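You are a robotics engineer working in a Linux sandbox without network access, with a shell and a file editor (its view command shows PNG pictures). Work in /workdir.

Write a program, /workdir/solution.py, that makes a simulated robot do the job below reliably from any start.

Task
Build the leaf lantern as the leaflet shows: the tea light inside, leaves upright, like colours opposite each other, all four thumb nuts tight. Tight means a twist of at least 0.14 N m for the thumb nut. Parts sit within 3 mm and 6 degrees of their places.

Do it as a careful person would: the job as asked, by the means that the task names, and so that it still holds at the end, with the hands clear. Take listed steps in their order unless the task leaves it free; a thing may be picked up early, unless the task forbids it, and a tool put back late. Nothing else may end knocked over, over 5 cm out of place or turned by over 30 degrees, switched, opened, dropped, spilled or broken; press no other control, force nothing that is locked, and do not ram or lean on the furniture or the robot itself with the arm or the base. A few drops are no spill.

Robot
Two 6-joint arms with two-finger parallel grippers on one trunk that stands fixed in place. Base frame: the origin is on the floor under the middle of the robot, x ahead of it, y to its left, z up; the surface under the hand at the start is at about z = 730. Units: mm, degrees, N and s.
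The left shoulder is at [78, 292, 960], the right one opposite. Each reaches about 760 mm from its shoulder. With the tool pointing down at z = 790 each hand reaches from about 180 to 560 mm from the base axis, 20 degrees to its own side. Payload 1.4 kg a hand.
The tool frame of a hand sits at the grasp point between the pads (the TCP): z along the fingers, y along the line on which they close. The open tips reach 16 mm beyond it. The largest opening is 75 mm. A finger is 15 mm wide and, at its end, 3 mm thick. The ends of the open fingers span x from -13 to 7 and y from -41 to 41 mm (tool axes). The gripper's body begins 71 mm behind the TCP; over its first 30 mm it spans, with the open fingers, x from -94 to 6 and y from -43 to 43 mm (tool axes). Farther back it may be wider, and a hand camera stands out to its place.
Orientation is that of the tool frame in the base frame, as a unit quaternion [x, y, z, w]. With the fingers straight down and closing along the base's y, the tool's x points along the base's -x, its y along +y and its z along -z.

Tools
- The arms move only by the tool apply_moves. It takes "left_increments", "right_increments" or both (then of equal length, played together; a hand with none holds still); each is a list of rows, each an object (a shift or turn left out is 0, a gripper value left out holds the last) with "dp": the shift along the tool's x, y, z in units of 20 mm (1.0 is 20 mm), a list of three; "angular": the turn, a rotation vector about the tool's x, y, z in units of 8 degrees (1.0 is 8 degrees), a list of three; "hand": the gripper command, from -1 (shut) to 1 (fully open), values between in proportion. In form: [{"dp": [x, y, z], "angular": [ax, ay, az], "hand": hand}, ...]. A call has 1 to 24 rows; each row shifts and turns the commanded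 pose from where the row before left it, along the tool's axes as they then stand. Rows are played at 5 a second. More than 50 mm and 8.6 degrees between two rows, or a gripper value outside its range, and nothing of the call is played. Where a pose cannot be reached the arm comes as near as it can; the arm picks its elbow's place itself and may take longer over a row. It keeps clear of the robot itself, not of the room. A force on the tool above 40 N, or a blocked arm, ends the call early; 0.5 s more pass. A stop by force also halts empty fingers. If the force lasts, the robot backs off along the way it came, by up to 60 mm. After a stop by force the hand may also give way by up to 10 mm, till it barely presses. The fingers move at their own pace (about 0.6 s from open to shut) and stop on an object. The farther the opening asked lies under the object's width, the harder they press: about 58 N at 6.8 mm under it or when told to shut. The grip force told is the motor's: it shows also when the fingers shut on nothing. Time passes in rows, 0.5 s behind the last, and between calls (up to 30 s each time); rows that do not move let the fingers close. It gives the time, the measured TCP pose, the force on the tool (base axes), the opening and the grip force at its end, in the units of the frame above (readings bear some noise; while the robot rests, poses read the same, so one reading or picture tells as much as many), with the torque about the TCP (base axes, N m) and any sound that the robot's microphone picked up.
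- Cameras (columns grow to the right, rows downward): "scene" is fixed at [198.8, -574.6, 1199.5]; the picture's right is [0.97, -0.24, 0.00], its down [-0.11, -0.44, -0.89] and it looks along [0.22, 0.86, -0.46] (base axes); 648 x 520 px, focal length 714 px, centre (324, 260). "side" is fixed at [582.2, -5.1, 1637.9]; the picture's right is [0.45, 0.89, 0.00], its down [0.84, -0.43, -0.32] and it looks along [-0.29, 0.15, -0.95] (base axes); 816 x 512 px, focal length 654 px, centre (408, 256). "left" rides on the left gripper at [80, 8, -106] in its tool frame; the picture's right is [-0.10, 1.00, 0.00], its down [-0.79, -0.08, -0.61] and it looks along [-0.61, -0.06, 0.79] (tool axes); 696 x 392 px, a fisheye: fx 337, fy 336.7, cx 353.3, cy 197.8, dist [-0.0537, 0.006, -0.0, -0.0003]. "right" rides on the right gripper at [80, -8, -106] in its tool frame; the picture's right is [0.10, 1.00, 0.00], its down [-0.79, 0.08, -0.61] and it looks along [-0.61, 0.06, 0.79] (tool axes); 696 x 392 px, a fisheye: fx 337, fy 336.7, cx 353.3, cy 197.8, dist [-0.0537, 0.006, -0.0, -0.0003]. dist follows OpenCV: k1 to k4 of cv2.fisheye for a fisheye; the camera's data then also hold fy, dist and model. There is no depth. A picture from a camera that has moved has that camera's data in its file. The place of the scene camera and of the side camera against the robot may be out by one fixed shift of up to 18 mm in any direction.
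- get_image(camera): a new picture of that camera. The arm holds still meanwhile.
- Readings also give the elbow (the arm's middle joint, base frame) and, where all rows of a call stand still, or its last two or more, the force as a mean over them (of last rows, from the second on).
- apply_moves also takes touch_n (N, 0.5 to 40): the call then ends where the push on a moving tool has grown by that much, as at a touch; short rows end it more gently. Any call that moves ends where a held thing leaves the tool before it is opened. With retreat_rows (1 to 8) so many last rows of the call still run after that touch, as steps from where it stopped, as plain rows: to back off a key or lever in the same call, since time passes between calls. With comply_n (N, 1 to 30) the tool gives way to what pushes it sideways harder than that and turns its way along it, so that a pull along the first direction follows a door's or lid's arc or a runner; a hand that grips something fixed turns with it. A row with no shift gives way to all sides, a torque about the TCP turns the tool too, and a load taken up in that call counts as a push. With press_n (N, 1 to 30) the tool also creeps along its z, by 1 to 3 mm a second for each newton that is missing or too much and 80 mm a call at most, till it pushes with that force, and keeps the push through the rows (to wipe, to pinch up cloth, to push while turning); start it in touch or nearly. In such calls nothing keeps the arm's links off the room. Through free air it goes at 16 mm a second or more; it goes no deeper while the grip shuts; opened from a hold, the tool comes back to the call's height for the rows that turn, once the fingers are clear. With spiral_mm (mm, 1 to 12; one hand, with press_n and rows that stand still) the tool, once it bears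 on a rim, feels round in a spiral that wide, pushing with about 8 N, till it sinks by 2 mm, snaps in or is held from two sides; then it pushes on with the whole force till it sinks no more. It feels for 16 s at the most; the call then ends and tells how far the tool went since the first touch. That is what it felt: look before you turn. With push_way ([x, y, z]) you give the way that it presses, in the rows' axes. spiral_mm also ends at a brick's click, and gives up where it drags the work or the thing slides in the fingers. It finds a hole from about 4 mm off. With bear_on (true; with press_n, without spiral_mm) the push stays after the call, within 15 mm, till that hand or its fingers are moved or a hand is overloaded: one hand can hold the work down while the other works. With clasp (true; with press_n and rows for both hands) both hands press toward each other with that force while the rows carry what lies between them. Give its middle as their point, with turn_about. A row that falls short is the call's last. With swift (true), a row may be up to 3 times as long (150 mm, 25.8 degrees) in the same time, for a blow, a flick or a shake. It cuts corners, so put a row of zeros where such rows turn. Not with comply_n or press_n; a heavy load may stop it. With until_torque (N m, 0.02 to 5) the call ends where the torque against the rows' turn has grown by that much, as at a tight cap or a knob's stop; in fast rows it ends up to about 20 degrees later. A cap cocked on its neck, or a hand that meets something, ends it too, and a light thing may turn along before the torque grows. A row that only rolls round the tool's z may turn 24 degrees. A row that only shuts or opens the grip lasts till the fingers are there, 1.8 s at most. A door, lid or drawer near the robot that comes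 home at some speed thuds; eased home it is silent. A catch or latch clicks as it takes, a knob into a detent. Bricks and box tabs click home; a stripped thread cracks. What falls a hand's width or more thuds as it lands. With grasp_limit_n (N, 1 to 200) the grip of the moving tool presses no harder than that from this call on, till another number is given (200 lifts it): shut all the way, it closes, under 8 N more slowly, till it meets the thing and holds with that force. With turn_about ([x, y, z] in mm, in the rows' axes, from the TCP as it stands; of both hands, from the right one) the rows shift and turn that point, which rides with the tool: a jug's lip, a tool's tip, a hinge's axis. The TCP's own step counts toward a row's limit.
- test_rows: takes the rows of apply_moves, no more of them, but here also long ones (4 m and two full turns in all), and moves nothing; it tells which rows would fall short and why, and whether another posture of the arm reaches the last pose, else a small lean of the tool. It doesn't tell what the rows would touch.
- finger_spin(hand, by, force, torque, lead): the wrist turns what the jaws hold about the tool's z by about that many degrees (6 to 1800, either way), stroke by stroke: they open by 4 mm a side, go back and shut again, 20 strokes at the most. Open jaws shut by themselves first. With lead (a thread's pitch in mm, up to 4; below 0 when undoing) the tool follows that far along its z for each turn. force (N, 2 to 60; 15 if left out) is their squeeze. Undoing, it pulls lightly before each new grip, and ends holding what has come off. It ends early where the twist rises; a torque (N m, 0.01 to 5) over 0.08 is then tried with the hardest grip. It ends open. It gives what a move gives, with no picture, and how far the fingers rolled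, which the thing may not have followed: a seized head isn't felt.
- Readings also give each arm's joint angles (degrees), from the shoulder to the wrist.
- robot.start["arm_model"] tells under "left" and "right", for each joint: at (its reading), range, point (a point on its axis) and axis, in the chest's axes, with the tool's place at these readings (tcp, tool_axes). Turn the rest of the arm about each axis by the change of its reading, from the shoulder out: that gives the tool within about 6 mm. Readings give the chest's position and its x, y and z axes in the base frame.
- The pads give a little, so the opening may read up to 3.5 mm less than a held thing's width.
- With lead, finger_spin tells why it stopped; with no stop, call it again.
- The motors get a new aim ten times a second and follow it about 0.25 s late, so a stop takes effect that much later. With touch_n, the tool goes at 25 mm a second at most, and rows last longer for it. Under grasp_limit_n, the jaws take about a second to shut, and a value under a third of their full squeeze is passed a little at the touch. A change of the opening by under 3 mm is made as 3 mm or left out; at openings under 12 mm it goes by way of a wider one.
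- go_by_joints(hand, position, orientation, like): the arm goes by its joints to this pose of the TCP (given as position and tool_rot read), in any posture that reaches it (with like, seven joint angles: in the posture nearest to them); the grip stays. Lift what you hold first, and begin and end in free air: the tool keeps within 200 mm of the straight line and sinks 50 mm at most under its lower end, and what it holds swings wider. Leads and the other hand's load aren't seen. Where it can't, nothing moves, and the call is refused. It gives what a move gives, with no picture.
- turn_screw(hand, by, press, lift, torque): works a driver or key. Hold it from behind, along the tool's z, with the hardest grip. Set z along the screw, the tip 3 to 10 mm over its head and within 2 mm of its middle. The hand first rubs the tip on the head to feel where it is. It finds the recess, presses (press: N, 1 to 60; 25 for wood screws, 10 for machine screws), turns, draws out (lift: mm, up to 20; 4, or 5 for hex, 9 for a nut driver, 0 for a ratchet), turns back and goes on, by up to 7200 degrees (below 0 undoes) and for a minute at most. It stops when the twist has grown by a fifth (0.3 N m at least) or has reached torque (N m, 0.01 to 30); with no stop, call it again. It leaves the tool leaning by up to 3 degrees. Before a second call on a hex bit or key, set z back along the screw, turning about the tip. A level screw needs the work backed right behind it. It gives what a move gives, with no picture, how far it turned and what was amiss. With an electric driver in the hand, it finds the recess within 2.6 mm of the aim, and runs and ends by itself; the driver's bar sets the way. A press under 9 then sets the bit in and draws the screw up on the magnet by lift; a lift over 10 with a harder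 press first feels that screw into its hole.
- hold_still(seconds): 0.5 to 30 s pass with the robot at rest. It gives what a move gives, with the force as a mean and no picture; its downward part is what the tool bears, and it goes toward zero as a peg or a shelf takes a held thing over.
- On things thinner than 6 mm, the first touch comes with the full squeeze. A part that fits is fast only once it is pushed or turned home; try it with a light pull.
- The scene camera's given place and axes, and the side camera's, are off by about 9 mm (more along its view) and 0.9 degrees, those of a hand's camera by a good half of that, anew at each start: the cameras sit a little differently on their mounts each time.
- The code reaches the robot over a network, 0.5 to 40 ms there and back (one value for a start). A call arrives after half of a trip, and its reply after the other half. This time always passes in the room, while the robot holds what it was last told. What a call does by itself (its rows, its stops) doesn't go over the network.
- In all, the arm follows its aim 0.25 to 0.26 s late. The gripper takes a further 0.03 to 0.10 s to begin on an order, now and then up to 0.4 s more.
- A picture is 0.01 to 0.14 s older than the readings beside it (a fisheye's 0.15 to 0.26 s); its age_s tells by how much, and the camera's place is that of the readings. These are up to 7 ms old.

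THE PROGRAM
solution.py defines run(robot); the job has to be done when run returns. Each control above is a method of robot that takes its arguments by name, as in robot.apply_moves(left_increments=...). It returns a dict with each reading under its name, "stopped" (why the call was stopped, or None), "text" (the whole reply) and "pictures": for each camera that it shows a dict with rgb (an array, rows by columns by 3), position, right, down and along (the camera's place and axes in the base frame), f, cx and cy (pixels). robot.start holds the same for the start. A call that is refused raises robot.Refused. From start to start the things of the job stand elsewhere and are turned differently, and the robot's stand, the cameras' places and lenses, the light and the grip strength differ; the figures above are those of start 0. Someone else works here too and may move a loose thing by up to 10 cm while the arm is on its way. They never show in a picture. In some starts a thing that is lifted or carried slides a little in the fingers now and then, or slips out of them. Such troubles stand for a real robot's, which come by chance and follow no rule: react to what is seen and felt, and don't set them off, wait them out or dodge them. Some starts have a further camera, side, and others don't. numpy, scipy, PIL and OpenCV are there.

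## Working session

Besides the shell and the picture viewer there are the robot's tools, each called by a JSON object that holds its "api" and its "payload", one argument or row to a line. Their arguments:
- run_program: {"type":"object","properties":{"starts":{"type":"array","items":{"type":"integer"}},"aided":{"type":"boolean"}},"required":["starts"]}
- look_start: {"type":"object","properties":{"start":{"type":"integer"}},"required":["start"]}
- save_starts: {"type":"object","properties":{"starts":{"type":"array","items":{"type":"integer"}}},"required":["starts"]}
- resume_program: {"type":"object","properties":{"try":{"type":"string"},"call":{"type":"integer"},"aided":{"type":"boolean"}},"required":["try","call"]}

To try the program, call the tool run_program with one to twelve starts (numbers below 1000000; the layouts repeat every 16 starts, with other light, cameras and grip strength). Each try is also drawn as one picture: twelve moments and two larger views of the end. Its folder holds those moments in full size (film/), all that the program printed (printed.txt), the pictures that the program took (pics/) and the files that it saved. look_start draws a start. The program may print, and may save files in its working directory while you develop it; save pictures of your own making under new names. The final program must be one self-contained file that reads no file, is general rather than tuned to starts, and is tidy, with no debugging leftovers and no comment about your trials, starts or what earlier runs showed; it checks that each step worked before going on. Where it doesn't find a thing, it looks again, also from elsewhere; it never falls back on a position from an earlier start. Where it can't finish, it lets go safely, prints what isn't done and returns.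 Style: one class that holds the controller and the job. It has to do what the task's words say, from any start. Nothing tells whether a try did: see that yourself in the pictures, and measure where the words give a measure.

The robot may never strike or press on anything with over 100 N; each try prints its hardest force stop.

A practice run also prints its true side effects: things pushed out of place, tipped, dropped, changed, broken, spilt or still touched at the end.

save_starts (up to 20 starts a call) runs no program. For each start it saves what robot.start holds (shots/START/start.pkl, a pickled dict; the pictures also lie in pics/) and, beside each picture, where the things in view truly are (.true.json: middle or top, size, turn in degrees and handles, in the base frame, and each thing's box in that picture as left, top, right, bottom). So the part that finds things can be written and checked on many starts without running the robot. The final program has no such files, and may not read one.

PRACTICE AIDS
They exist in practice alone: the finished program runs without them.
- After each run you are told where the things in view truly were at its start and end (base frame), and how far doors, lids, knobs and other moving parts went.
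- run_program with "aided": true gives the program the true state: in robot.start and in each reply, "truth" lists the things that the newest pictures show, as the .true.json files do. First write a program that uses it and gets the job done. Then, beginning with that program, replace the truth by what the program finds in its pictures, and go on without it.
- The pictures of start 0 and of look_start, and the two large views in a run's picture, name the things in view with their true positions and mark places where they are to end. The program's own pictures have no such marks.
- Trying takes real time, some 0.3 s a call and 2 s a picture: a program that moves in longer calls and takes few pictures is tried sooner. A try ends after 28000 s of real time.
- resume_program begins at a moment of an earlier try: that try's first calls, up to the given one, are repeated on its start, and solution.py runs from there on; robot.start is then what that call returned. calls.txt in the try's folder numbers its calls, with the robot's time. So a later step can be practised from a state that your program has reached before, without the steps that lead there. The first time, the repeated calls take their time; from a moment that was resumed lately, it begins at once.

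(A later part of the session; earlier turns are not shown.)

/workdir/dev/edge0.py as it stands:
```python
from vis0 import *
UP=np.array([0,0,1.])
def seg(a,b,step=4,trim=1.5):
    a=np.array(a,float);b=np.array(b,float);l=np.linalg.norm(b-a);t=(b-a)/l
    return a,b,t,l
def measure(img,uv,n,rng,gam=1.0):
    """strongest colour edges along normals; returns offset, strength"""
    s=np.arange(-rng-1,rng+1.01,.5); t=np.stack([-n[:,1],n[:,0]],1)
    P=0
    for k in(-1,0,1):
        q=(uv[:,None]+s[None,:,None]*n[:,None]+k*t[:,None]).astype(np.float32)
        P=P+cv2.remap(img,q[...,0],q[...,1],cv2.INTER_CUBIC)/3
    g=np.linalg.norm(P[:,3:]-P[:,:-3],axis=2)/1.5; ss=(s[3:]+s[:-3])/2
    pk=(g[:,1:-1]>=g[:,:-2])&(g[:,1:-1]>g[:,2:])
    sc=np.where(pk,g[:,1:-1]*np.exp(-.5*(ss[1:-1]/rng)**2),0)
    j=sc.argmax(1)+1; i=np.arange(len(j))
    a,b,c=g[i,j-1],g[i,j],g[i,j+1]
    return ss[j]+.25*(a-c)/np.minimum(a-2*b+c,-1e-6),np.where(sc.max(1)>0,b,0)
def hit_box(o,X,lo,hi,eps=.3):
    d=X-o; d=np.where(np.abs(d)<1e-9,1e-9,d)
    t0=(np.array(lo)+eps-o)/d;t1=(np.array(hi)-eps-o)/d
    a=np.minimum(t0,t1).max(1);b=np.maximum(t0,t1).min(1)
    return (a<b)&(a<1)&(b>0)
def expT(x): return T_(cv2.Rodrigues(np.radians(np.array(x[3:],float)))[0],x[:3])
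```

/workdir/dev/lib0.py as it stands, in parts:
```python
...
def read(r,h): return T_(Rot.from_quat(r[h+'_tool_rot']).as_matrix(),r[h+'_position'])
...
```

{"api": "run_program", "payload": {
  "starts": [3,6,9,14],
  "aided": true
}}

```text
start 3: the program ran to its end; ended at 199 s after 178 calls; force stops 0; side effects: none; picture: runs/004_start3/film.png
truly, at the start (base frame, mm): battery tea light middle [228.0, -44.0, 755.0], turned 154.0 degrees; grooved post middle [350.0, 337.0, 789.0], turned -90.0 degrees; lantern pane middle [393.0, -213.0, 788.0], turned -90.0 degrees; grooved post middle [350.0, 282.0, 789.0], turned -90.0 degrees; lantern pane middle [483.0, -213.0, 788.0], turned -90.0 degrees; grooved post middle [350.0, 227.0, 789.0], turned -90.0 degrees; lantern pane middle [528.0, -213.0, 788.0], turned -90.0 degrees; grooved post middle [350.0, 172.0, 789.0], turned -90.0 degrees; lantern pane middle [438.0, -213.0, 788.0], turned -90.0 degrees; lantern roof middle [534.0, 322.0, 749.0], turned -94.0 degrees; lantern dome middle [332.0, -302.0, 757.0], turned 10.0 degrees; thumb nut middle [329.0, 131.0, 746.0], turned 95.0 degrees; thumb nut middle [347.0, -85.0, 746.0], turned -145.0 degrees; thumb nut middle [295.0, -8.0, 746.0], turned -90.0 degrees; thumb nut middle [295.0, -63.0, 746.0], turned -90.0 degrees; lantern work board middle [400.0, 22.0, 745.0], turned -90.0 degrees
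truly, at the end (base frame, mm): battery tea light middle [228.0, -44.0, 755.0], turned 154.0 degrees; grooved post middle [350.0, 337.0, 789.0], turned -90.0 degrees; lantern pane middle [393.0, -213.0, 788.0], turned -90.0 degrees; grooved post middle [350.0, 282.0, 789.0], turned -90.0 degrees; lantern pane middle [483.0, -213.0, 788.0], turned -90.0 degrees; grooved post middle [350.0, 227.0, 789.0], turned -90.0 degrees; lantern pane middle [528.0, -213.0, 788.0], turned -90.0 degrees; grooved post middle [350.0, 172.0, 789.0], turned -90.0 degrees; lantern pane middle [438.0, -213.0, 788.0], turned -90.0 degrees; lantern roof middle [534.0, 322.0, 749.0], turned -94.0 degrees; lantern dome middle [332.0, -302.0, 757.0], turned 10.0 degrees; thumb nut middle [329.0, 131.0, 746.0], turned 95.0 degrees; thumb nut middle [347.0, -85.0, 746.0], turned -145.0 degrees; thumb nut middle [295.0, -8.0, 746.0], turned -90.0 degrees; thumb nut middle [295.0, -63.0, 746.0], turned -90.0 degrees; lantern work board middle [400.0, 22.0, 745.0], turned -90.0 degrees
left 1 [-0.9  1.  -0. ] [-0.1 -0.1 -0.3] {}
left 2 [-0.2  0.4  0.2] [ 0.   0.1 -0.1] {}
left 3 [-0.2 -0.1 -1.4] [ 0.   0.  -0.4] {}
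left 4 [-0.6  0.7  0.5] [-0.2  0.3  0.1] {}
left 5 [-0.6  0.2  0.3] [-0.1  0.1 -0. ] {}
left 6 [-0.  -0.2  1.1] [ 0.2 -0.1  0.1] {}
left 7 [ 1.  -0.3 -0.4] [0.5 0.4 0. ] {}
left 8 [ 0.2 -0.2  1. ] [-0.1  0.2 -0. ] {}
left 9 [-0.5  1.3  1.1] [-0.2  0.1 -0.4] {}
left 10 [-0.2  1.  -0.1] [-0.3 -0.  -0.2] {}
left 11 [-0.2  0.1 -1. ] [ 0.4 -0.2  0.2] {}
left 12 [-1.3 -1.  -0.8] [ 0.2  0.  -0.1] {}
left 13 [-0.9 -1.9 -1.1] [ 0.1  0.2 -0.3] {}
left 14 [-1.6  0.1  1.6] [ 0.  -0.  -0.2] {}
left 15 [-1.3  0.2 -0. ] [ 0.3 -0.1 -0. ] {}
left 16 [-0.6  1.   0.7] [ 0.2 -0.1 -0.3] {}
left 17 [-0.8  0.1  2.1] [-0.   0.3  0.1] {}
left 18 [ 0.2 -0.1  0.5] [ 0.2  0.3 -0.1] {}
left 19 [-0.7  0.2 -0.4] [ 0.2 -0.1 -0.1] {}
left 20 [0.6 0.  0.2] [0.4 0.2 0.2] {}
right 1 [ 0.4 -1.6  0.3] [ 0.2 -0.4  0.3] {}
right 2 [-0.   0.9  0.1] [-0.1 -0.2  0. ] {}
right 3 [-0.2  0.1  0.4] [0.3 0.1 0.4] {}
right 4 [-1.4  0.4 -0.8] [-0.3 -0.1 -0.1] {}
right 5 [-0.5  1.2 -0.7] [-0.1 -0.3  0.1] {}
right 6 [0.3 0.1 0.7] [ 0.1 -0.1  0.4] {}
right 7 [0.6 0.2 0.8] [-0.1 -0.2 -0.4] {}
right 8 [ 1.1 -0.4  1. ] [0.2 0.2 0.2] {}
right 9 [-0.2 -1.8  1.1] [ 0.2 -0.1  0.1] {}
right 10 [0.5 0.7 0.8] [-0.1 -0.   0.3] {}
right 11 [ 0.9 -0.2  0.5] [-0.1 -0.  -0.1] {}
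right 12 [ 0.3 -2.3 -0.5] [0.4 0.2 0.4] {}
right 13 [ 1.2 -0.  -1.5] [ 0.1 -0.   0.4] {}
right 14 [-0.4 -0.4  0.5] [-0.2 -0.2  0.1] {}
right 15 [-0.7 -0.2  0.7] [-0.3 -0.3 -0.3] {}
right 16 [0.3 0.4 1.4] [ 0.1 -0.  -0.2] {}
right 17 [-1.  -1.  -1.1] [ 0.1 -0.   0.5] {}
right 18 [-1.5 -0.4 -2.5] [ 0.3 -0.2  0.1] {}
right 19 [ 1.3 -0.1 -0.8] [-0.3  0.   0.1] {}
right 20 [-1.   0.3 -0.4] [-0.2  0.1  0.1] {}

start 6: the program ran to its end; ended at 203 s after 178 calls; force stops 0; side effects: none; picture: runs/004_start6/film.png
truly, at the start (base frame, mm): battery tea light middle [191.0, 38.0, 755.0], turned -123.0 degrees; grooved post middle [300.0, 287.0, 789.0], turned -90.0 degrees; lantern pane middle [344.0, -263.0, 788.0], turned -90.0 degrees; grooved post middle [300.0, 232.0, 789.0], turned -90.0 degrees; lantern pane middle [434.0, -263.0, 788.0], turned -90.0 degrees; grooved post middle [300.0, 177.0, 789.0], turned -90.0 degrees; lantern pane middle [479.0, -263.0, 788.0], turned -90.0 degrees; grooved post middle [300.0, 122.0, 789.0], turned -90.0 degrees; lantern pane middle [389.0, -263.0, 788.0], turned -90.0 degrees; lantern roof middle [417.0, 218.0, 749.0], turned 92.0 degrees; lantern dome middle [249.0, -386.0, 757.0], turned -15.0 degrees; thumb nut middle [299.0, 58.0, 746.0], turned -121.0 degrees; thumb nut middle [284.0, -33.0, 746.0], turned 175.0 degrees; thumb nut middle [302.0, -87.0, 746.0], turned 162.0 degrees; thumb nut middle [245.0, -35.0, 746.0], turned -118.0 degrees; lantern work board middle [350.0, -28.0, 745.0], turned -90.0 degrees
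truly, at the end (base frame, mm): battery tea light middle [191.0, 38.0, 755.0], turned -123.0 degrees; grooved post middle [300.0, 287.0, 789.0], turned -90.0 degrees; lantern pane middle [344.0, -263.0, 788.0], turned -90.0 degrees; grooved post middle [300.0, 232.0, 789.0], turned -90.0 degrees; lantern pane middle [434.0, -263.0, 788.0], turned -90.0 degrees; grooved post middle [300.0, 177.0, 789.0], turned -90.0 degrees; lantern pane middle [479.0, -263.0, 788.0], turned -90.0 degrees; grooved post middle [300.0, 122.0, 789.0], turned -90.0 degrees; lantern pane middle [389.0, -263.0, 788.0], turned -90.0 degrees; lantern roof middle [417.0, 218.0, 749.0], turned 92.0 degrees; lantern dome middle [249.0, -386.0, 757.0], turned -15.0 degrees; thumb nut middle [299.0, 58.0, 746.0], turned -121.0 degrees; thumb nut middle [284.0, -33.0, 746.0], turned 175.0 degrees; thumb nut middle [302.0, -87.0, 746.0], turned 162.0 degrees; thumb nut middle [245.0, -35.0, 746.0], turned -118.0 degrees; lantern base middle [405.0, -28.0, 803.0], turned -90.0 degrees
left 1 [-0.8  0.3  0.9] [-0.1 -0.2 -0.2] {}
left 2 [ 1.5 -0.2  0. ] [ 0.2 -0.2 -0.1] {}
left 3 [ 0.1  0.2 -1.1] [-0.1  0.3  0.2] {}
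left 4 [-1.4 -1.1  1.8] [-0.1 -0.  -0.1] {}
left 5 [-0.5 -0.4  0.1] [ 0.1 -0.1 -0.3] {}
left 6 [0.3 1.3 1.2] [-0.1 -0.1  0.2] {}
left 7 [ 2.5 -2.3  0.5] [ 0.3  0.4 -0.2] {}
left 8 [-1.1 -0.6 -0.3] [-0.   0.1 -0.2] {}
left 9 [ 0.5 -1.   0.7] [ 0.  -0.4  0.1] {}
left 10 [-0.2 -1.   2. ] [ 0.1  0.3 -0.4] {}
left 11 [-0.7 -1.2 -0.9] [ 0.2 -0.1  0.1] {}
left 12 [-1.6  1.  -0.2] [-0.1 -0.3 -0.4] {}
left 13 [-2.5  1.5 -0.4] [-0.1 -0.7 -0.2] {}
left 14 [-0.8  0.8  0.2] [-0.2  0.1  0.1] {}
left 15 [ 1.1 -0.6 -1.2] [-0.1 -0.  -0.4] {}
left 16 [-1.3  1.5  0.7] [ 0.3  0.2 -0. ] {}
left 17 [-1.  -1.2 -0.4] [ 0.2 -0.  -0.1] {}
left 18 [ 1.2 -1.3  1.3] [-0.   0.3 -0.1] {}
left 19 [-0.3  1.9  0.9] [-0.  -0.3 -0.3] {}
left 20 [-0.3  0.8  0.2] [-0.1 -0.3 -0.3] {}
right 1 [0.2 0.2 0.4] [ 0.2 -0.1  0.2] {}
right 2 [ 0.7 -0.4 -0.7] [ 0.1 -0.1  0.3] {}
right 3 [ 1.5 -0.4 -0. ] [-0.2 -0.3 -0.2] {}
right 4 [0.7 1.5 0.9] [-0.1  0.1  0.1] {}
right 5 [-0.4  0.3 -0.7] [-0.   0.3 -0.2] {}
right 6 [ 0.5 -0.3  0. ] [ 0.1 -0.   0.3] {}
right 7 [-1.1 -0.7 -1.3] [-0.3  0.2 -0. ] {}
right 8 [ 0.2  0.2 -0.1] [0.4 0.2 0. ] {}
right 9 [-1.1 -0.1  0.3] [ 0.1 -0.1  0.1] {}
right 10 [ 0.8 -0.8 -0. ] [ 0.1 -0.1  0.2] {}
right 11 [ 0.8 -0.  -0.3] [ 0.2  0.  -0.1] {}
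right 12 [-1.5 -2.1 -1.4] [ 0.1 -0.   0.1] {}
right 13 [ 0.9 -3.1  2.8] [0.4 0.3 0.4] {}
right 14 [-1.4 -2.2  2.9] [-0.1 -0.1  0.1] {}
right 15 [ 1.1 -1.   0.8] [0.2 0.3 0.4] {}
right 16 [ 4.3 -0.4 -0.7] [0.3 0.4 0.2] {}
right 17 [ 1.2 -1.3 -0.1] [-0.1  0.1  0.2] {}
right 18 [ 0.2 -0.2 -0.1] [ 0.1 -0.   0.2] {}
right 19 [ 0.3 -1.6 -0.5] [0.4 0.  0.1] {}
right 20 [-1.3  1.2  1.5] [-0.1 -0.2 -0.1] {}

start 9: the program ran to its end; ended at 200 s after 178 calls; force stops 0; side effects: none; picture: runs/004_start9/film.png
truly, at the start (base frame, mm): battery tea light middle [456.0, -70.0, 755.0], turned 114.0 degrees; grooved post middle [350.0, 387.0, 789.0], turned -90.0 degrees; lantern pane middle [393.0, -163.0, 788.0], turned -90.0 degrees; grooved post middle [350.0, 332.0, 789.0], turned -90.0 degrees; lantern pane middle [483.0, -163.0, 788.0], turned -90.0 degrees; grooved post middle [350.0, 277.0, 789.0], turned -90.0 degrees; lantern pane middle [528.0, -163.0, 788.0], turned -90.0 degrees; grooved post middle [350.0, 222.0, 789.0], turned -90.0 degrees; lantern pane middle [438.0, -163.0, 788.0], turned -90.0 degrees; lantern roof middle [498.0, 319.0, 749.0], turned 77.0 degrees; lantern dome middle [293.0, -167.0, 757.0], turned -25.0 degrees; thumb nut middle [324.0, 186.0, 746.0], turned -169.0 degrees; thumb nut middle [336.0, -13.0, 746.0], turned 148.0 degrees; thumb nut middle [374.0, 178.0, 746.0], turned 153.0 degrees; thumb nut middle [343.0, 76.0, 746.0], turned 82.0 degrees; lantern work board middle [400.0, 72.0, 745.0], turned -90.0 degrees
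truly, at the end (base frame, mm): battery tea light middle [456.0, -70.0, 755.0], turned 114.0 degrees; grooved post middle [350.0, 387.0, 789.0], turned -90.0 degrees; lantern pane middle [393.0, -163.0, 788.0], turned -90.0 degrees; grooved post middle [350.0, 332.0, 789.0], turned -90.0 degrees; lantern pane middle [483.0, -163.0, 788.0], turned -90.0 degrees; grooved post middle [350.0, 277.0, 789.0], turned -90.0 degrees; lantern pane middle [528.0, -163.0, 788.0], turned -90.0 degrees; grooved post middle [350.0, 222.0, 789.0], turned -90.0 degrees; lantern pane middle [438.0, -163.0, 788.0], turned -90.0 degrees; lantern roof middle [498.0, 319.0, 749.0], turned 77.0 degrees; lantern dome middle [293.0, -167.0, 757.0], turned -25.0 degrees; thumb nut middle [324.0, 186.0, 746.0], turned -169.0 degrees; thumb nut middle [336.0, -13.0, 746.0], turned 148.0 degrees; thumb nut middle [374.0, 178.0, 746.0], turned 153.0 degrees; thumb nut middle [343.0, 76.0, 746.0], turned 82.0 degrees; lantern work board middle [400.0, 72.0, 745.0], turned -90.0 degrees
.1, -1.2]
left_mean force: [-2.51, 1.49, -1.29]
left_torque: [-0.2, -0.24, -0.03]
left_grip_width: 75.1
left_grasp_force: 0.1
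left_joint angles: [33.6, 54.9, 0.0, 36.6, 81.9, 93.1, 110.8]
left_elbow: [256.0, 169.2, 1112.1]
right_position: [289.0, -400.0, 958.4]
right_tool_rot: [-0.001, 1.0, 0.0, 0.0]
right_force: [-0.3, -0.2, -0.2]
right_mean force: [-0.3, -0.21, 0.07]
right_torque: [-0.03, 0.0, 0.0]
right_grip_width: 75.1
right_grasp_force: 0.1
right_joint angles: [-20.1, 4.2, 0.0, 105.1, 70.6, 90.0, -20.2]
right_elbow: [96.9, -313.9, 1223.0]
left joints allow a turn about the tool's z of: [0.0, 0.0]
chest position: [0.1, 0.1, 960.1]
chest axes: [[1.0, 0.0, 0.0], [0.0, 1.0, 0.0], [0.0, 0.0, 1.0]]
left 19 [ 5.8 16.2 -6.9] [-3.9  1.8  0.7] {}
clock: 78.9
left_position: [329.0, -14.6, 920.5]
left_tool_rot: [-0.256, 0.959, 0.08, 0.093]
left_force: [1.6, -1.8, -0.1]
left_mean force: [1.45, -2.32, 0.87]
left_torque: [0.06, -0.01, 0.02]
left_grip_width: 75.1
left_grasp_force: 0.1
left_joint angles: [49.1, 38.7, 0.0, 65.2, 79.7, 103.6, 79.4]
left_elbow: [180.9, 159.9, 1166.0]
right_position: [289.0, -400.0, 958.4]
right_tool_rot: [-0.001, 1.0, 0.0, 0.0]
right_force: [1.1, 0.9, 0.2]
right_mean force: [-0.13, 0.0, 0.26]
right_torque: [0.0, 0.03, -0.03]
right_grip_width: 75.1
right_grasp_force: 0.1
right_joint angles: [-20.1, 4.2, 0.0, 105.1, 70.6, 90.0, -20.2]
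right_elbow: [96.9, -313.9, 1223.0]
left joints allow a turn about the tool's z of: [200.0, -30.0]
chest position: [0.1, 0.1, 960.1]
chest axes: [[1.0, 0.0, 0.0], [0.0, 1.0, 0.0], [0.0, 0.0, 1.0]]
left 20 [-0.  -0.2 -0.6] [-0.2  0.  -0.2] {}
right 1 [ 0.8 -0.1  0.8] [0.1 0.3 0.1] {}
right 2 [0.2 0.8 0.9] [-0.1  0.1  0.1] {}
right 3 [ 0.  -1.3 -1.4] [-0.5 -0.  -0.2] {}
right 4 [1.5 2.2 0.6] [-0.4  0.3 -0.2] {}
right 5 [-1.4  0.8 -0.1] [ 0.3 -0.3  0.1] {}
right 6 [-0.3  0.4  0.2] [-0.3  0.1 -0.2] {}
right 7 [1.8 0.4 0.8] [0.1 0.5 0.2] {}
right 8 [-0.8 -0.6 -1.7] [ 0.1 -0.4  0.1] {}
right 9 [ 0.5 -0.5  0.5] [-0.2  0.1 -0.2] {}
right 10 [0.4 0.6 0.4] [-0.1 -0.2 -0. ] {}
right 11 [-0.1  0.8 -1. ] [-0.1 -0.3 -0. ] {}
right 12 [-0.4 -0.4 -0.3] [ 0.1 -0.2 -0.2] {}
right 13 [1.2 0.9 1.3] [0.2 0.3 0.3] {}
right 14 [ 1.   1.4 -0.7] [-0.4 -0.1 -0. ] {}
right 15 [ 0.2  0.7 -0.6] [-0.2 -0.2 -0.1] {}
right 16 [ 0.1  0.1 -0.7] [-0.5 -0.1 -0.1] {}
right 17 [0.2 0.1 0.5] [-0.   0.3  0.4] {}
right 18 [-0.3  0.3 -1.2] [-0.2 -0.1 -0.1] {}
right 19 [-1.3 -0.7  0.2] [ 0.  -0.2 -0.1] {}
right 20 [-0.6 -0.2  1.4] [-0.4  0.1  0. ] {}

start 14: the program ran to its end; ended at 195 s after 178 calls; force stops 0; side effects: none; picture: runs/004_start14/film.png
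truly, at the start (base frame, mm): battery tea light middle [232.0, 106.0, 755.0], turned 138.0 degrees; grooved post middle [300.0, 337.0, 789.0], turned -90.0 degrees; lantern pane middle [344.0, -213.0, 788.0], turned -90.0 degrees; grooved post middle [300.0, 282.0, 789.0], turned -90.0 degrees; lantern pane middle [434.0, -213.0, 788.0], turned -90.0 degrees; grooved post middle [300.0, 227.0, 789.0], turned -90.0 degrees; lantern pane middle [479.0, -213.0, 788.0], turned -90.0 degrees; grooved post middle [300.0, 172.0, 789.0], turned -90.0 degrees; lantern pane middle [389.0, -213.0, 788.0], turned -90.0 degrees; lantern roof middle [422.0, 292.0, 749.0], turned -51.0 degrees; lantern dome middle [222.0, -264.0, 757.0], turned -161.0 degrees; thumb nut middle [298.0, 113.0, 746.0], turned -153.0 degrees; thumb nut middle [301.0, 30.0, 746.0], turned 122.0 degrees; thumb nut middle [245.0, -8.0, 746.0], turned -90.0 degrees; thumb nut middle [295.0, -86.0, 746.0], turned -167.0 degrees; lantern work board middle [350.0, 22.0, 745.0], turned -90.0 degrees
truly, at the end (base frame, mm): battery tea light middle [232.0, 106.0, 755.0], turned 138.0 degrees; grooved post middle [300.0, 337.0, 789.0], turned -90.0 degrees; lantern pane middle [344.0, -213.0, 788.0], turned -90.0 degrees; grooved post middle [300.0, 282.0, 789.0], turned -90.0 degrees; lantern pane middle [434.0, -213.0, 788.0], turned -90.0 degrees; grooved post middle [300.0, 227.0, 789.0], turned -90.0 degrees; lantern pane middle [479.0, -213.0, 788.0], turned -90.0 degrees; grooved post middle [300.0, 172.0, 789.0], turned -90.0 degrees; lantern pane middle [389.0, -213.0, 788.0], turned -90.0 degrees; lantern roof middle [422.0, 292.0, 749.0], turned -51.0 degrees; lantern dome middle [222.0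, -264.0, 757.0], turned -161.0 degrees; thumb nut middle [298.0, 113.0, 746.0], turned -153.0 degrees; thumb nut middle [301.0, 30.0, 746.0], turned 122.0 degrees; thumb nut middle [245.0, -8.0, 746.0], turned -90.0 degrees; thumb nut middle [295.0, -86.0, 746.0], turned -167.0 degrees; lantern base middle [405.0, 22.0, 803.0], turned -90.0 degrees
 [ 0.2 -0.3  0.2] {}
left 3 [ 0.  -0.3  0.8] [ 0.  -0.  -0.1] {}
left 4 [-0.1  0.4  0.3] [-0.3 -0.1  0. ] {}
left 5 [-0.3 -1.2 -0.5] [ 0.  -0.1  0.3] {}
left 6 [-0.7 -1.  -0.1] [-0.1  0.4 -0.3] {}
left 7 [-0.9  0.7  0.7] [-0.2 -0.1 -0. ] {}
left 8 [-0.5  0.  -0.5] [0.3 0.  0.3] {}
left 9 [-1.4 -0.  -0.2] [-0.3 -0.1 -0.1] {}
left 10 [ 0.8 -0.7  0.4] [0.1 0.2 0.3] {}
left 11 [-0.8 -4.3  4.4] [-0.  -0.4  2.6] {}
clock: 55.4
left_position: [364.1, 26.9, 941.3]
left_tool_rot: [-0.397, 0.918, 0.001, 0.013]
left_force: [-0.5, 1.1, 0.3]
left_mean force: [-1.12, 0.56, -0.1]
left_torque: [0.0, -0.01, 0.0]
left_grip_width: 75.0
left_grasp_force: 0.0
left_joint angles: [36.4, 31.3, 0.0, 73.2, 74.9, 91.3, 83.2]
left_elbow: [186.0, 207.1, 1186.1]
right_position: [289.3, -400.1, 960.3]
right_tool_rot: [0.0, 1.0, -0.004, -0.002]
right_force: [0.1, 0.2, 0.2]
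right_mean force: [-0.36, 0.18, -0.04]
right_torque: [-0.01, 0.0, -0.01]
right_grip_width: 75.0
right_grasp_force: 0.0
right_joint angles: [-19.8, 4.3, 0.0, 104.6, 71.1, 90.4, -19.9]
right_elbow: [97.9, -313.9, 1223.0]
left joints allow a turn about the tool's z of: [210.0, -30.0]
chest position: [-0.0, 0.1, 960.1]
chest axes: [[1.0, 0.0, 0.0], [0.0, 1.0, 0.0], [0.0, 0.0, 1.0]]
left 12 [-0.5 -0.9  1.4] [-0.2  0.3 -0.2] {}
left 13 [-0.3  0.3 -0. ] [0.3 0.5 0. ] {}
left 14 [-0.3 -0.7  0.1] [ 0.1  0.1 -0.1] {}
left 15 [ 0.3 -0.4 -1.5] [-0.1 -0.1 -0.1] {}
left 16 [-0.8  0.2 -0.2] [0. 0. 0.] {}
left 17 [ 1.2 -0.4  1. ] [0.1 0.4 0.2] {}
left 18 [-0.3  1.1 -0.4] [0.2 0.  0.3] {}
left 19 [ 1.5 -0.  -0.5] [0.2 0.1 0.2] {}
left 20 [-0.4  0.1  0. ] [ 0.2 -0.4  0.1] {}
right 1 [-0.2 -0.1  0.1] [0.4 0.2 0.2] {}
right 2 [-0.7 -0.  -1.1] [ 0.2 -0.   0.3] {}
right 3 [ 0.3 -0.4  0.3] [0.3 0.3 0.1] {}
right 4 [-0.2  0.4  0.4] [ 0.2 -0.2  0.2] {}
right 5 [ 0.1 -0.4  0.1] [0.2 0.2 0.5] {}
right 6 [ 0.7 -0.8  0.6] [0.3 0.2 0.2] {}
right 7 [-0.1 -0.2 -0.6] [0.2 0.2 0.2] {}
right 8 [-0.5  0.4 -0.1] [0.2 0.1 0.2] {}
right 9 [-1.3 -0.1 -0.4] [0.3 0.1 0.2] {}
right 10 [-0.2  0.  -0.7] [-0.  -0.4 -0. ] {}
right 11 [-0.1 -0.1 -0.5] [ 0.2 -0.1 -0.2] {}
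right 12 [-0.2  0.1 -0.8] [ 0. -0.  0.] {}
right 13 [-0.3  0.3 -1.1] [0.2 0.  0.1] {}
right 14 [-0.2 -0.  -1.1] [ 0.3  0.1 -0.1] {}
right 15 [-0.9  0.6 -0.2] [ 0.1  0.4 -0.1] {}
right 16 [-0.7 -0.4 -1. ] [ 0.5  0.3 -0.2] {}
right 17 [-0.4 -1.1 -0.1] [ 0.5  0.4 -0. ] {}
right 18 [0.  0.6 0.3] [-0.2  0.5  0.1] {}
right 19 [-0.2  0.1  0.4] [ 0.2  0.1 -0.2] {}
right 20 [ 0.4 -0.6 -1. ] [0.4 0.2 0.3] {}
```

```bash
ls /workdir/runs
```

```text
002_start0
003_start0
004_start14
004_start3
004_start6
004_start9
```

```bash
cd /workdir; python3 - <<'EOF'
import pickle,cv2,numpy as np
L=pickle.load(open('runs/004_start6/log.pkl','rb'))['log']
print([(i,l['cam']) for i,l in enumerate(L) if l['tag']=='other'])
L2=pickle.load(open('runs/004_start14/log.pkl','rb'))['log']
g=lambda im:(255*(im[:,:,::-1]/255.)**.6).astype(np.uint8)
a=np.hstack([g(L[70]['pic']['rgb']),g(L[71]['pic']['rgb'])]); b=np.hstack([g(L[73]['pic']['rgb']),g(L[75]['pic']['rgb'])])
c=np.hstack([cv2.resize(g(L2[i]['pic']['rgb'])[0:260,180:500],(696,565),interpolation=cv2.INTER_CUBIC) for i in(72,74)])
cv2.imwrite('v/a.png',np.vstack([a,b,c]))
EOF
grep -B3 -A12 "left 18" runs/004_start9/printed.txt | grep -E "^left 1|joint angles"; grep -A10 "left 11" runs/004_start14/printed.txt | grep -E "^left 1|joint angles"
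```

```text
[(70, 'right'), (71, 'left'), (72, 'scene'), (73, 'right'), (74, 'scene'), (75, 'right')]
left 15 [ 0.5 -0.2  0. ] [-0.3  0.2  0.2] {}
left 16 [ 0.  -0.6  0.9] [-0.1  0.1 -0.2] {}
left 17 [-0.5  0.6  1.8] [-0.3  0.   0.1] {}
left 18 [  6.8 -16.6   0.3] [ 3.7  1.8 -0.2] {}
left_joint angles: [33.6, 54.9, 0.0, 36.6, 81.9, 93.1, 110.8]
left 11 [-0.8 -4.3  4.4] [-0.  -0.4  2.6] {}
left_joint angles: [36.4, 31.3, 0.0, 73.2, 74.9, 91.3, 83.2]
```

View /workdir/v/a.png

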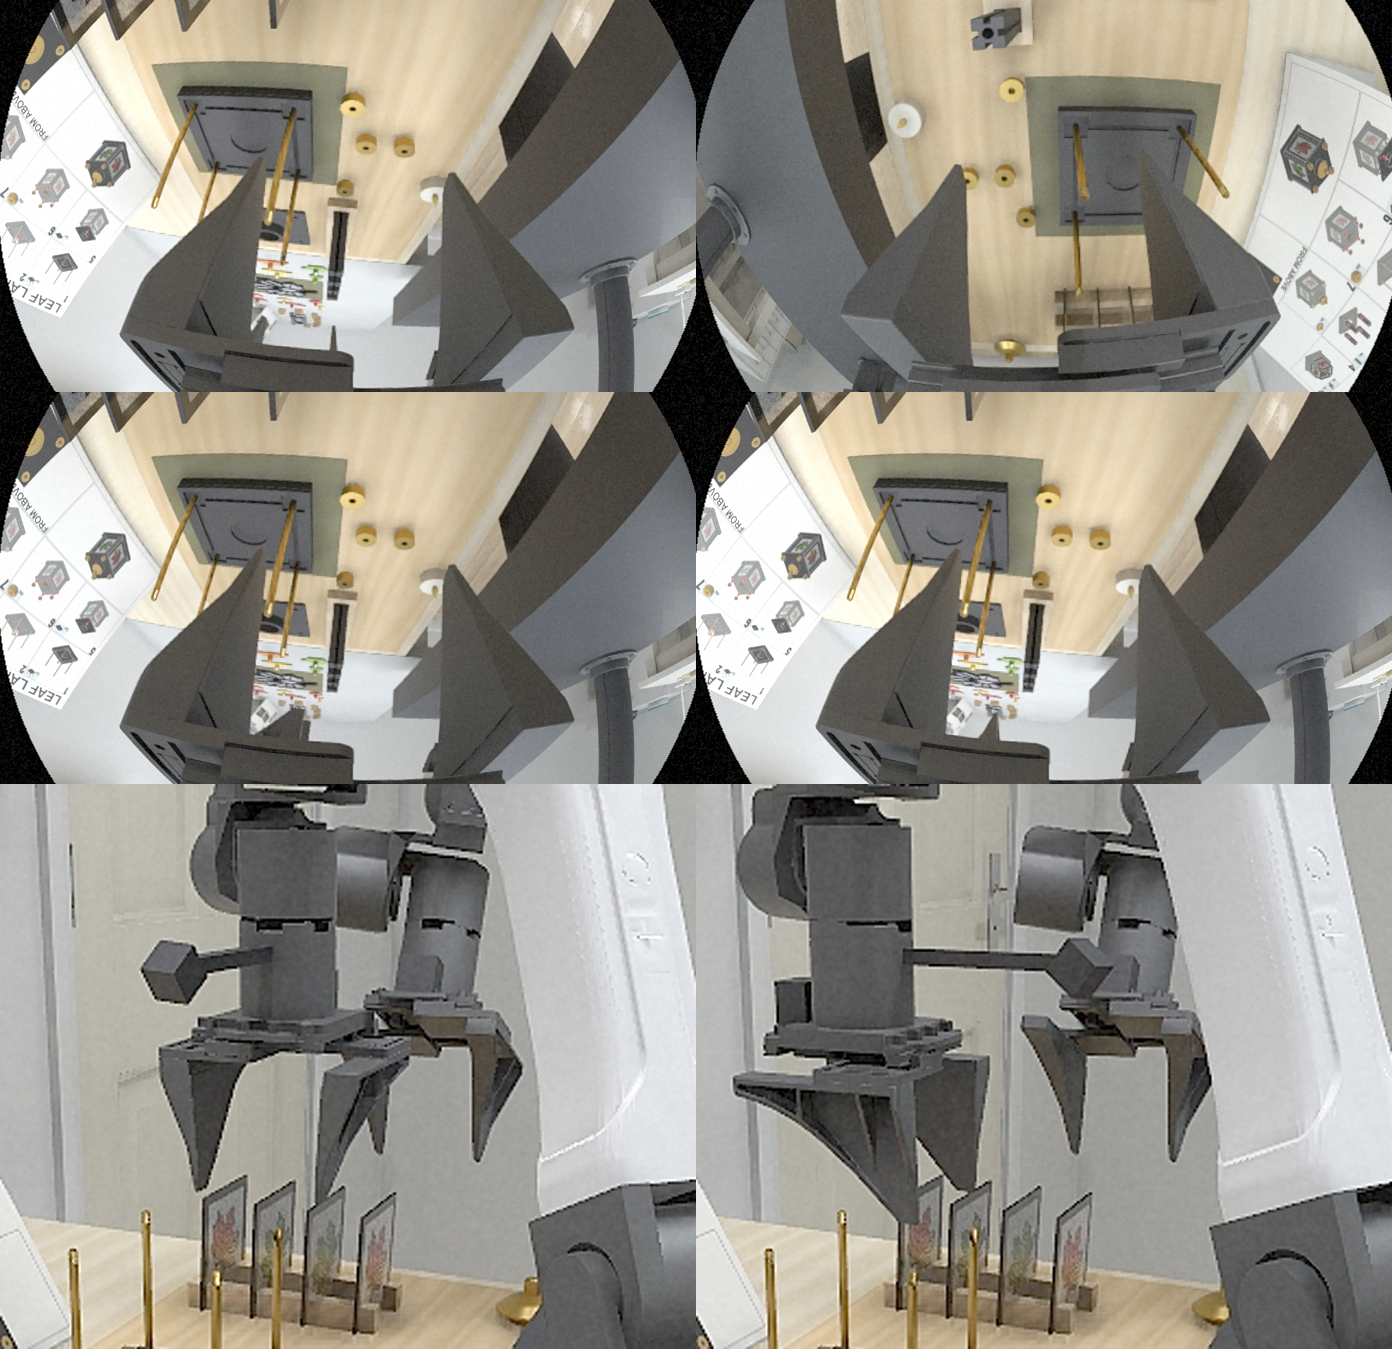

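```bash
cd /workdir/dev; python3 - <<'EOF'
import re
s=open('edge0.py').read()
s=s.replace("    g=np.linalg.norm(P[:,3:]-P[:,:-3],axis=2)/1.5; ss=(s[3:]+s[:-3])/2","    Pl=(np.maximum(P,0)/255)**GAM; g=np.linalg.norm(Pl[:,3:]-Pl[:,:-3],axis=2)/1.5; ss=(s[3:]+s[:-3])/2; g2=np.linalg.norm(P[:,3:]-P[:,:-3],axis=2)/1.5")
s=s.replace("sc=np.where(pk,g[:,1:-1]*","sc=np.where(pk,g2[:,1:-1]*").replace("np.where(sc.max(1)>0,b,0)","np.where(sc.max(1)>0,g2[i,j],0)").replace("-1e-6","-1e-12")
s=s.replace("UP=","import os\nGAM=float(os.environ.get('GAM',1))\nUP=",1)
open('edge0.py','w').write(s)
EOF
(GAM=2.2 python3 ba2.py | sed -n 5p) & (GAM=1.6 python3 ba2.py | sed -n 5p); wait
```

```text
{'foot': 0.34, 'tip': 0.19, 'top': 0.19, 'post': 0.21, 'ptop': 0.2, 'board': 0.17, 'rod': 0.25, 'mat': 0.13} {'mx': -0.154, 'my': -0.066, 'mat': 94.935, 'matz': 740.0, 'base': 65.775, 'top': 755.188, 'p': 49.928, 'r': 2.831, 'tip': 865.068, 'pw': 9.883, 'f': 1.0, 'k1': -0.0, 'cx': 0.965, 'cy': -0.009, 'ax': 0.028, 'ay': -0.038, 'aw': -0.024, 'bx': -4.618, 'by': 8.528, 'bw': -4.239, 'bdx': -0.659, 'bdy': -0.593}
{'ptop': 0.21, 'foot': 0.22, 'top': 0.18, 'mat': 0.13, 'rod': 0.24, 'tip': 0.21, 'board': 0.17, 'post': 0.19} {'mx': -0.178, 'my': -0.002, 'mat': 95.034, 'matz': 740.0, 'base': 65.742, 'top': 755.417, 'p': 49.877, 'r': 2.936, 'tip': 865.032, 'pw': 9.969, 'f': 1.001, 'k1': -0.0, 'cx': 0.915, 'cy': 0.016, 'ax': -0.042, 'ay': 0.032, 'aw': -0.029, 'bx': -4.694, 'by': 8.598, 'bw': -4.227, 'bdx': -0.707, 'bdy': -0.737}
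```

```bash
cd /workdir; ls dev runs; cat dev/lib0.py; cat dev/aik.py
```

```text
dev:
aik.py
ba0.py
ba1.pkl
ba1.py
ba2.py
crop.py
edge0.py
ik_part.py
lib0.py
mk.sh
mont.py
p1.py
p2.py
reach.py
reach2.py
show1.py
t1.py
vis0.py

runs:
002_start0
003_start0
004_start14
004_start3
004_start6
004_start9
import numpy as np, pickle, cv2, time
from scipy.spatial.transform import Rotation as Rot
def rv(v): return Rot.from_rotvec(np.asarray(v,float),degrees=True).as_matrix()
def vr(R): return Rot.from_matrix(R).as_rotvec(degrees=True)
def T_(R=np.eye(3),p=(0,0,0)):
    T=np.eye(4); T[:3,:3]=R; T[:3,3]=p; return T
def inv(T): return T_(T[:3,:3].T,-T[:3,:3].T@T[:3,3])
DOWN=np.diag([-1.,1,-1])
def tool(p,yaw=0,tilt=0,roll=0):
    return T_(rv([0,0,yaw])@rv([roll,0,0])@rv([0,-tilt,0])@DOWN,p)
def read(r,h): return T_(Rot.from_quat(r[h+'_tool_rot']).as_matrix(),r[h+'_position'])
J6=[0,1,3,4,5,6]
class Kin:
    def __init__(s,start,h):
        m=start['arm_model'][h]
        C=T_(np.array(start['chest axes']).T,start['chest position'])
        s.at=np.array(m['at'])[J6]; s.rng=np.array(m['range'])[J6]
        s.pt=np.array(m['point'])[J6]@C[:3,:3].T+C[:3,3]; s.ax=np.array(m['axis'])[J6]@C[:3,:3].T
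        s.ax/=np.linalg.norm(s.ax,axis=1)[:,None]
        s.T0=C@T_(Rot.from_matrix(np.array(m['tool_axes']).T).as_matrix(),m['tcp'])
    def fk(s,q,full=False):
        T=np.eye(4); A=[];P=[]
        for i in range(6):
            A.append(T[:3,:3]@s.ax[i]); P.append(T[:3,:3]@s.pt[i]+T[:3,3])
            R=cv2.Rodrigues(s.ax[i]*np.radians(q[i]-s.at[i]))[0]
            T=T@T_(R,s.pt[i]-R@s.pt[i])
        T=T@s.T0
        if full: return T,np.array(A),np.array(P)
        return T
    def ik(s,G,q=None):
        q=(s.at if q is None else q).copy()
        for it in range(40):
            T,A,P=s.fk(q,True)
            e=np.r_[G[:3,3]-T[:3,3],200*cv2.Rodrigues(G[:3,:3]@T[:3,:3].T)[0].ravel()]
            if np.abs(e).max()<.02: break
            J=np.vstack([np.cross(A,T[:3,3]-P).T,200*A.T])
            dq=np.degrees(np.linalg.solve(J.T@J+25*np.eye(6),J.T@e))
            dq*=min(1,20/np.abs(dq).max())
            q=np.clip(q+dq,s.rng[:,0],s.rng[:,1])
        return q,np.linalg.norm(e)
class Dev:
    def __init__(s,robot):
        s.robot=robot; s.r=robot.start
        s.cmd={h:read(s.r,h) for h in('left','right')}
        s.log=[]
    def rows(s,h,G,step=30,astep=7):
        C=s.cmd[h]; d=G[:3,3]-C[:3,3]; w=vr(C[:3,:3].T@G[:3,:3])
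        n=max(1,int(np.ceil(max(np.linalg.norm(d)/step,np.linalg.norm(w)/astep))))
        out=[]
        for i in range(n):
            R=C[:3,:3]@rv(w*i/n)
            out.append({'dp':(R.T@d/n/20).tolist(),'angular':(w/n/8).tolist()})
        return out
    def go(s,h,G,hand=None,step=30,astep=7,settle=1,**kw):
        rows=s.rows(h,G,step,astep)+[{} for _ in range(settle)]
        if hand is not None: rows[0]['hand']=hand
        for i in range(0,len(rows),24):
            s.r=s.robot.apply_moves(**{h+'_increments':rows[i:i+24]},**kw)
            if s.r['stopped']:
                print('stopped',s.r['stopped']); s.cmd[h]=read(s.r,h); return s.r
        s.cmd[h]=G.copy()
        return s.r
    def grip(s,h,v,**kw):
        s.r=s.robot.apply_moves(**{h+'_increments':[{'hand':v}]},**kw); return s.r
    def snap(s,cam,tag=''):
        r=s.robot.get_image(camera=cam)
        s.log.append(dict(cam=cam,tag=tag,pic=r['pictures'][cam],r={k:v for k,v in s.r.items() if k not in('pictures','text')},cmd={k:v.copy() for k,v in s.cmd.items()},truth=r.get('truth')))
        return r
    def save(s):
        pickle.dump(dict(start={k:v for k,v in s.robot.start.items()},log=s.log),open('log.pkl','wb'))
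from lib0 import *
st=pickle.load(open('/workdir/shots/0/start.pkl','rb'))
K={h:Kin(st,h) for h in('left','right')}
if __name__=='__main__':
  np.set_printoptions(suppress=True,precision=2)
  for h in K:
    T,A,P=K[h].fk(np.array([0,0,90,0,90,0.]),True); print(h,T,A,P,sep='\n')
    T,A,P=K[h].fk(np.array([0,0,90,90,90,0.]),True); print(h,T,A,P,sep='\n')
LO=np.array([-148,-88,2,-88,2,-118.]);HI=np.array([173,118,175,88,178,118.])
def ik(h,p,R):
    sg=1 if h=='right' else -1
    W=p-44*R[...,:,0]-166.3*R[...,:,2]-[60.1,-300*sg,959.9]
    al=np.arctan2(W[...,1],W[...,0]); u=np.stack([np.cos(al),np.sin(al),0*al],-1); s=np.stack([-np.sin(al),np.cos(al),0*al],-1)
    z=R[...,:,2]; pitch=np.arctan2(-z[...,2],(z*u).sum(-1)); sw=np.arcsin(np.clip((z*s).sum(-1),-1,1))
    a=np.hypot(W[...,0],W[...,1])-20-74*np.cos(pitch); b=W[...,2]+74*np.sin(pitch)
    d=np.hypot(a,b); l1,l2=264,252.2
    e=np.arccos(np.clip((d*d-l1*l1-l2*l2)/(2*l1*l2),-1,1))
    q2=np.arctan2(a,b)-np.arctan2(l2*np.sin(e),l1+l2*np.cos(e)); q3=e+np.arctan2(60,245)
    q4=pitch+np.pi/2-q2-q3
    x0=-(u*np.sin(pitch)[...,None]+np.cos(pitch)[...,None]*[0,0,1])
    q6=np.arctan2(-(R[...,:,1]*x0).sum(-1),(R[...,:,0]*x0).sum(-1))
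    q=np.degrees(np.stack([sg*al,q2,q3,q4,np.pi/2-sg*sw,sg*q6],-1))
    return q,l1+l2-d
def slack(h,p,R):
    q,m=ik(h,p,R); return np.minimum(m,4*np.minimum(q-LO,HI-q).min(-1))
if __name__=='__main__':
  for h in K:
    for _ in range(3):
        q=np.array([20,20,80,50,90,0])+np.random.uniform(-30,30,6); T=K[h].fk(q); print(q,ik(h,T[:3,3],T[:3,:3]))
```

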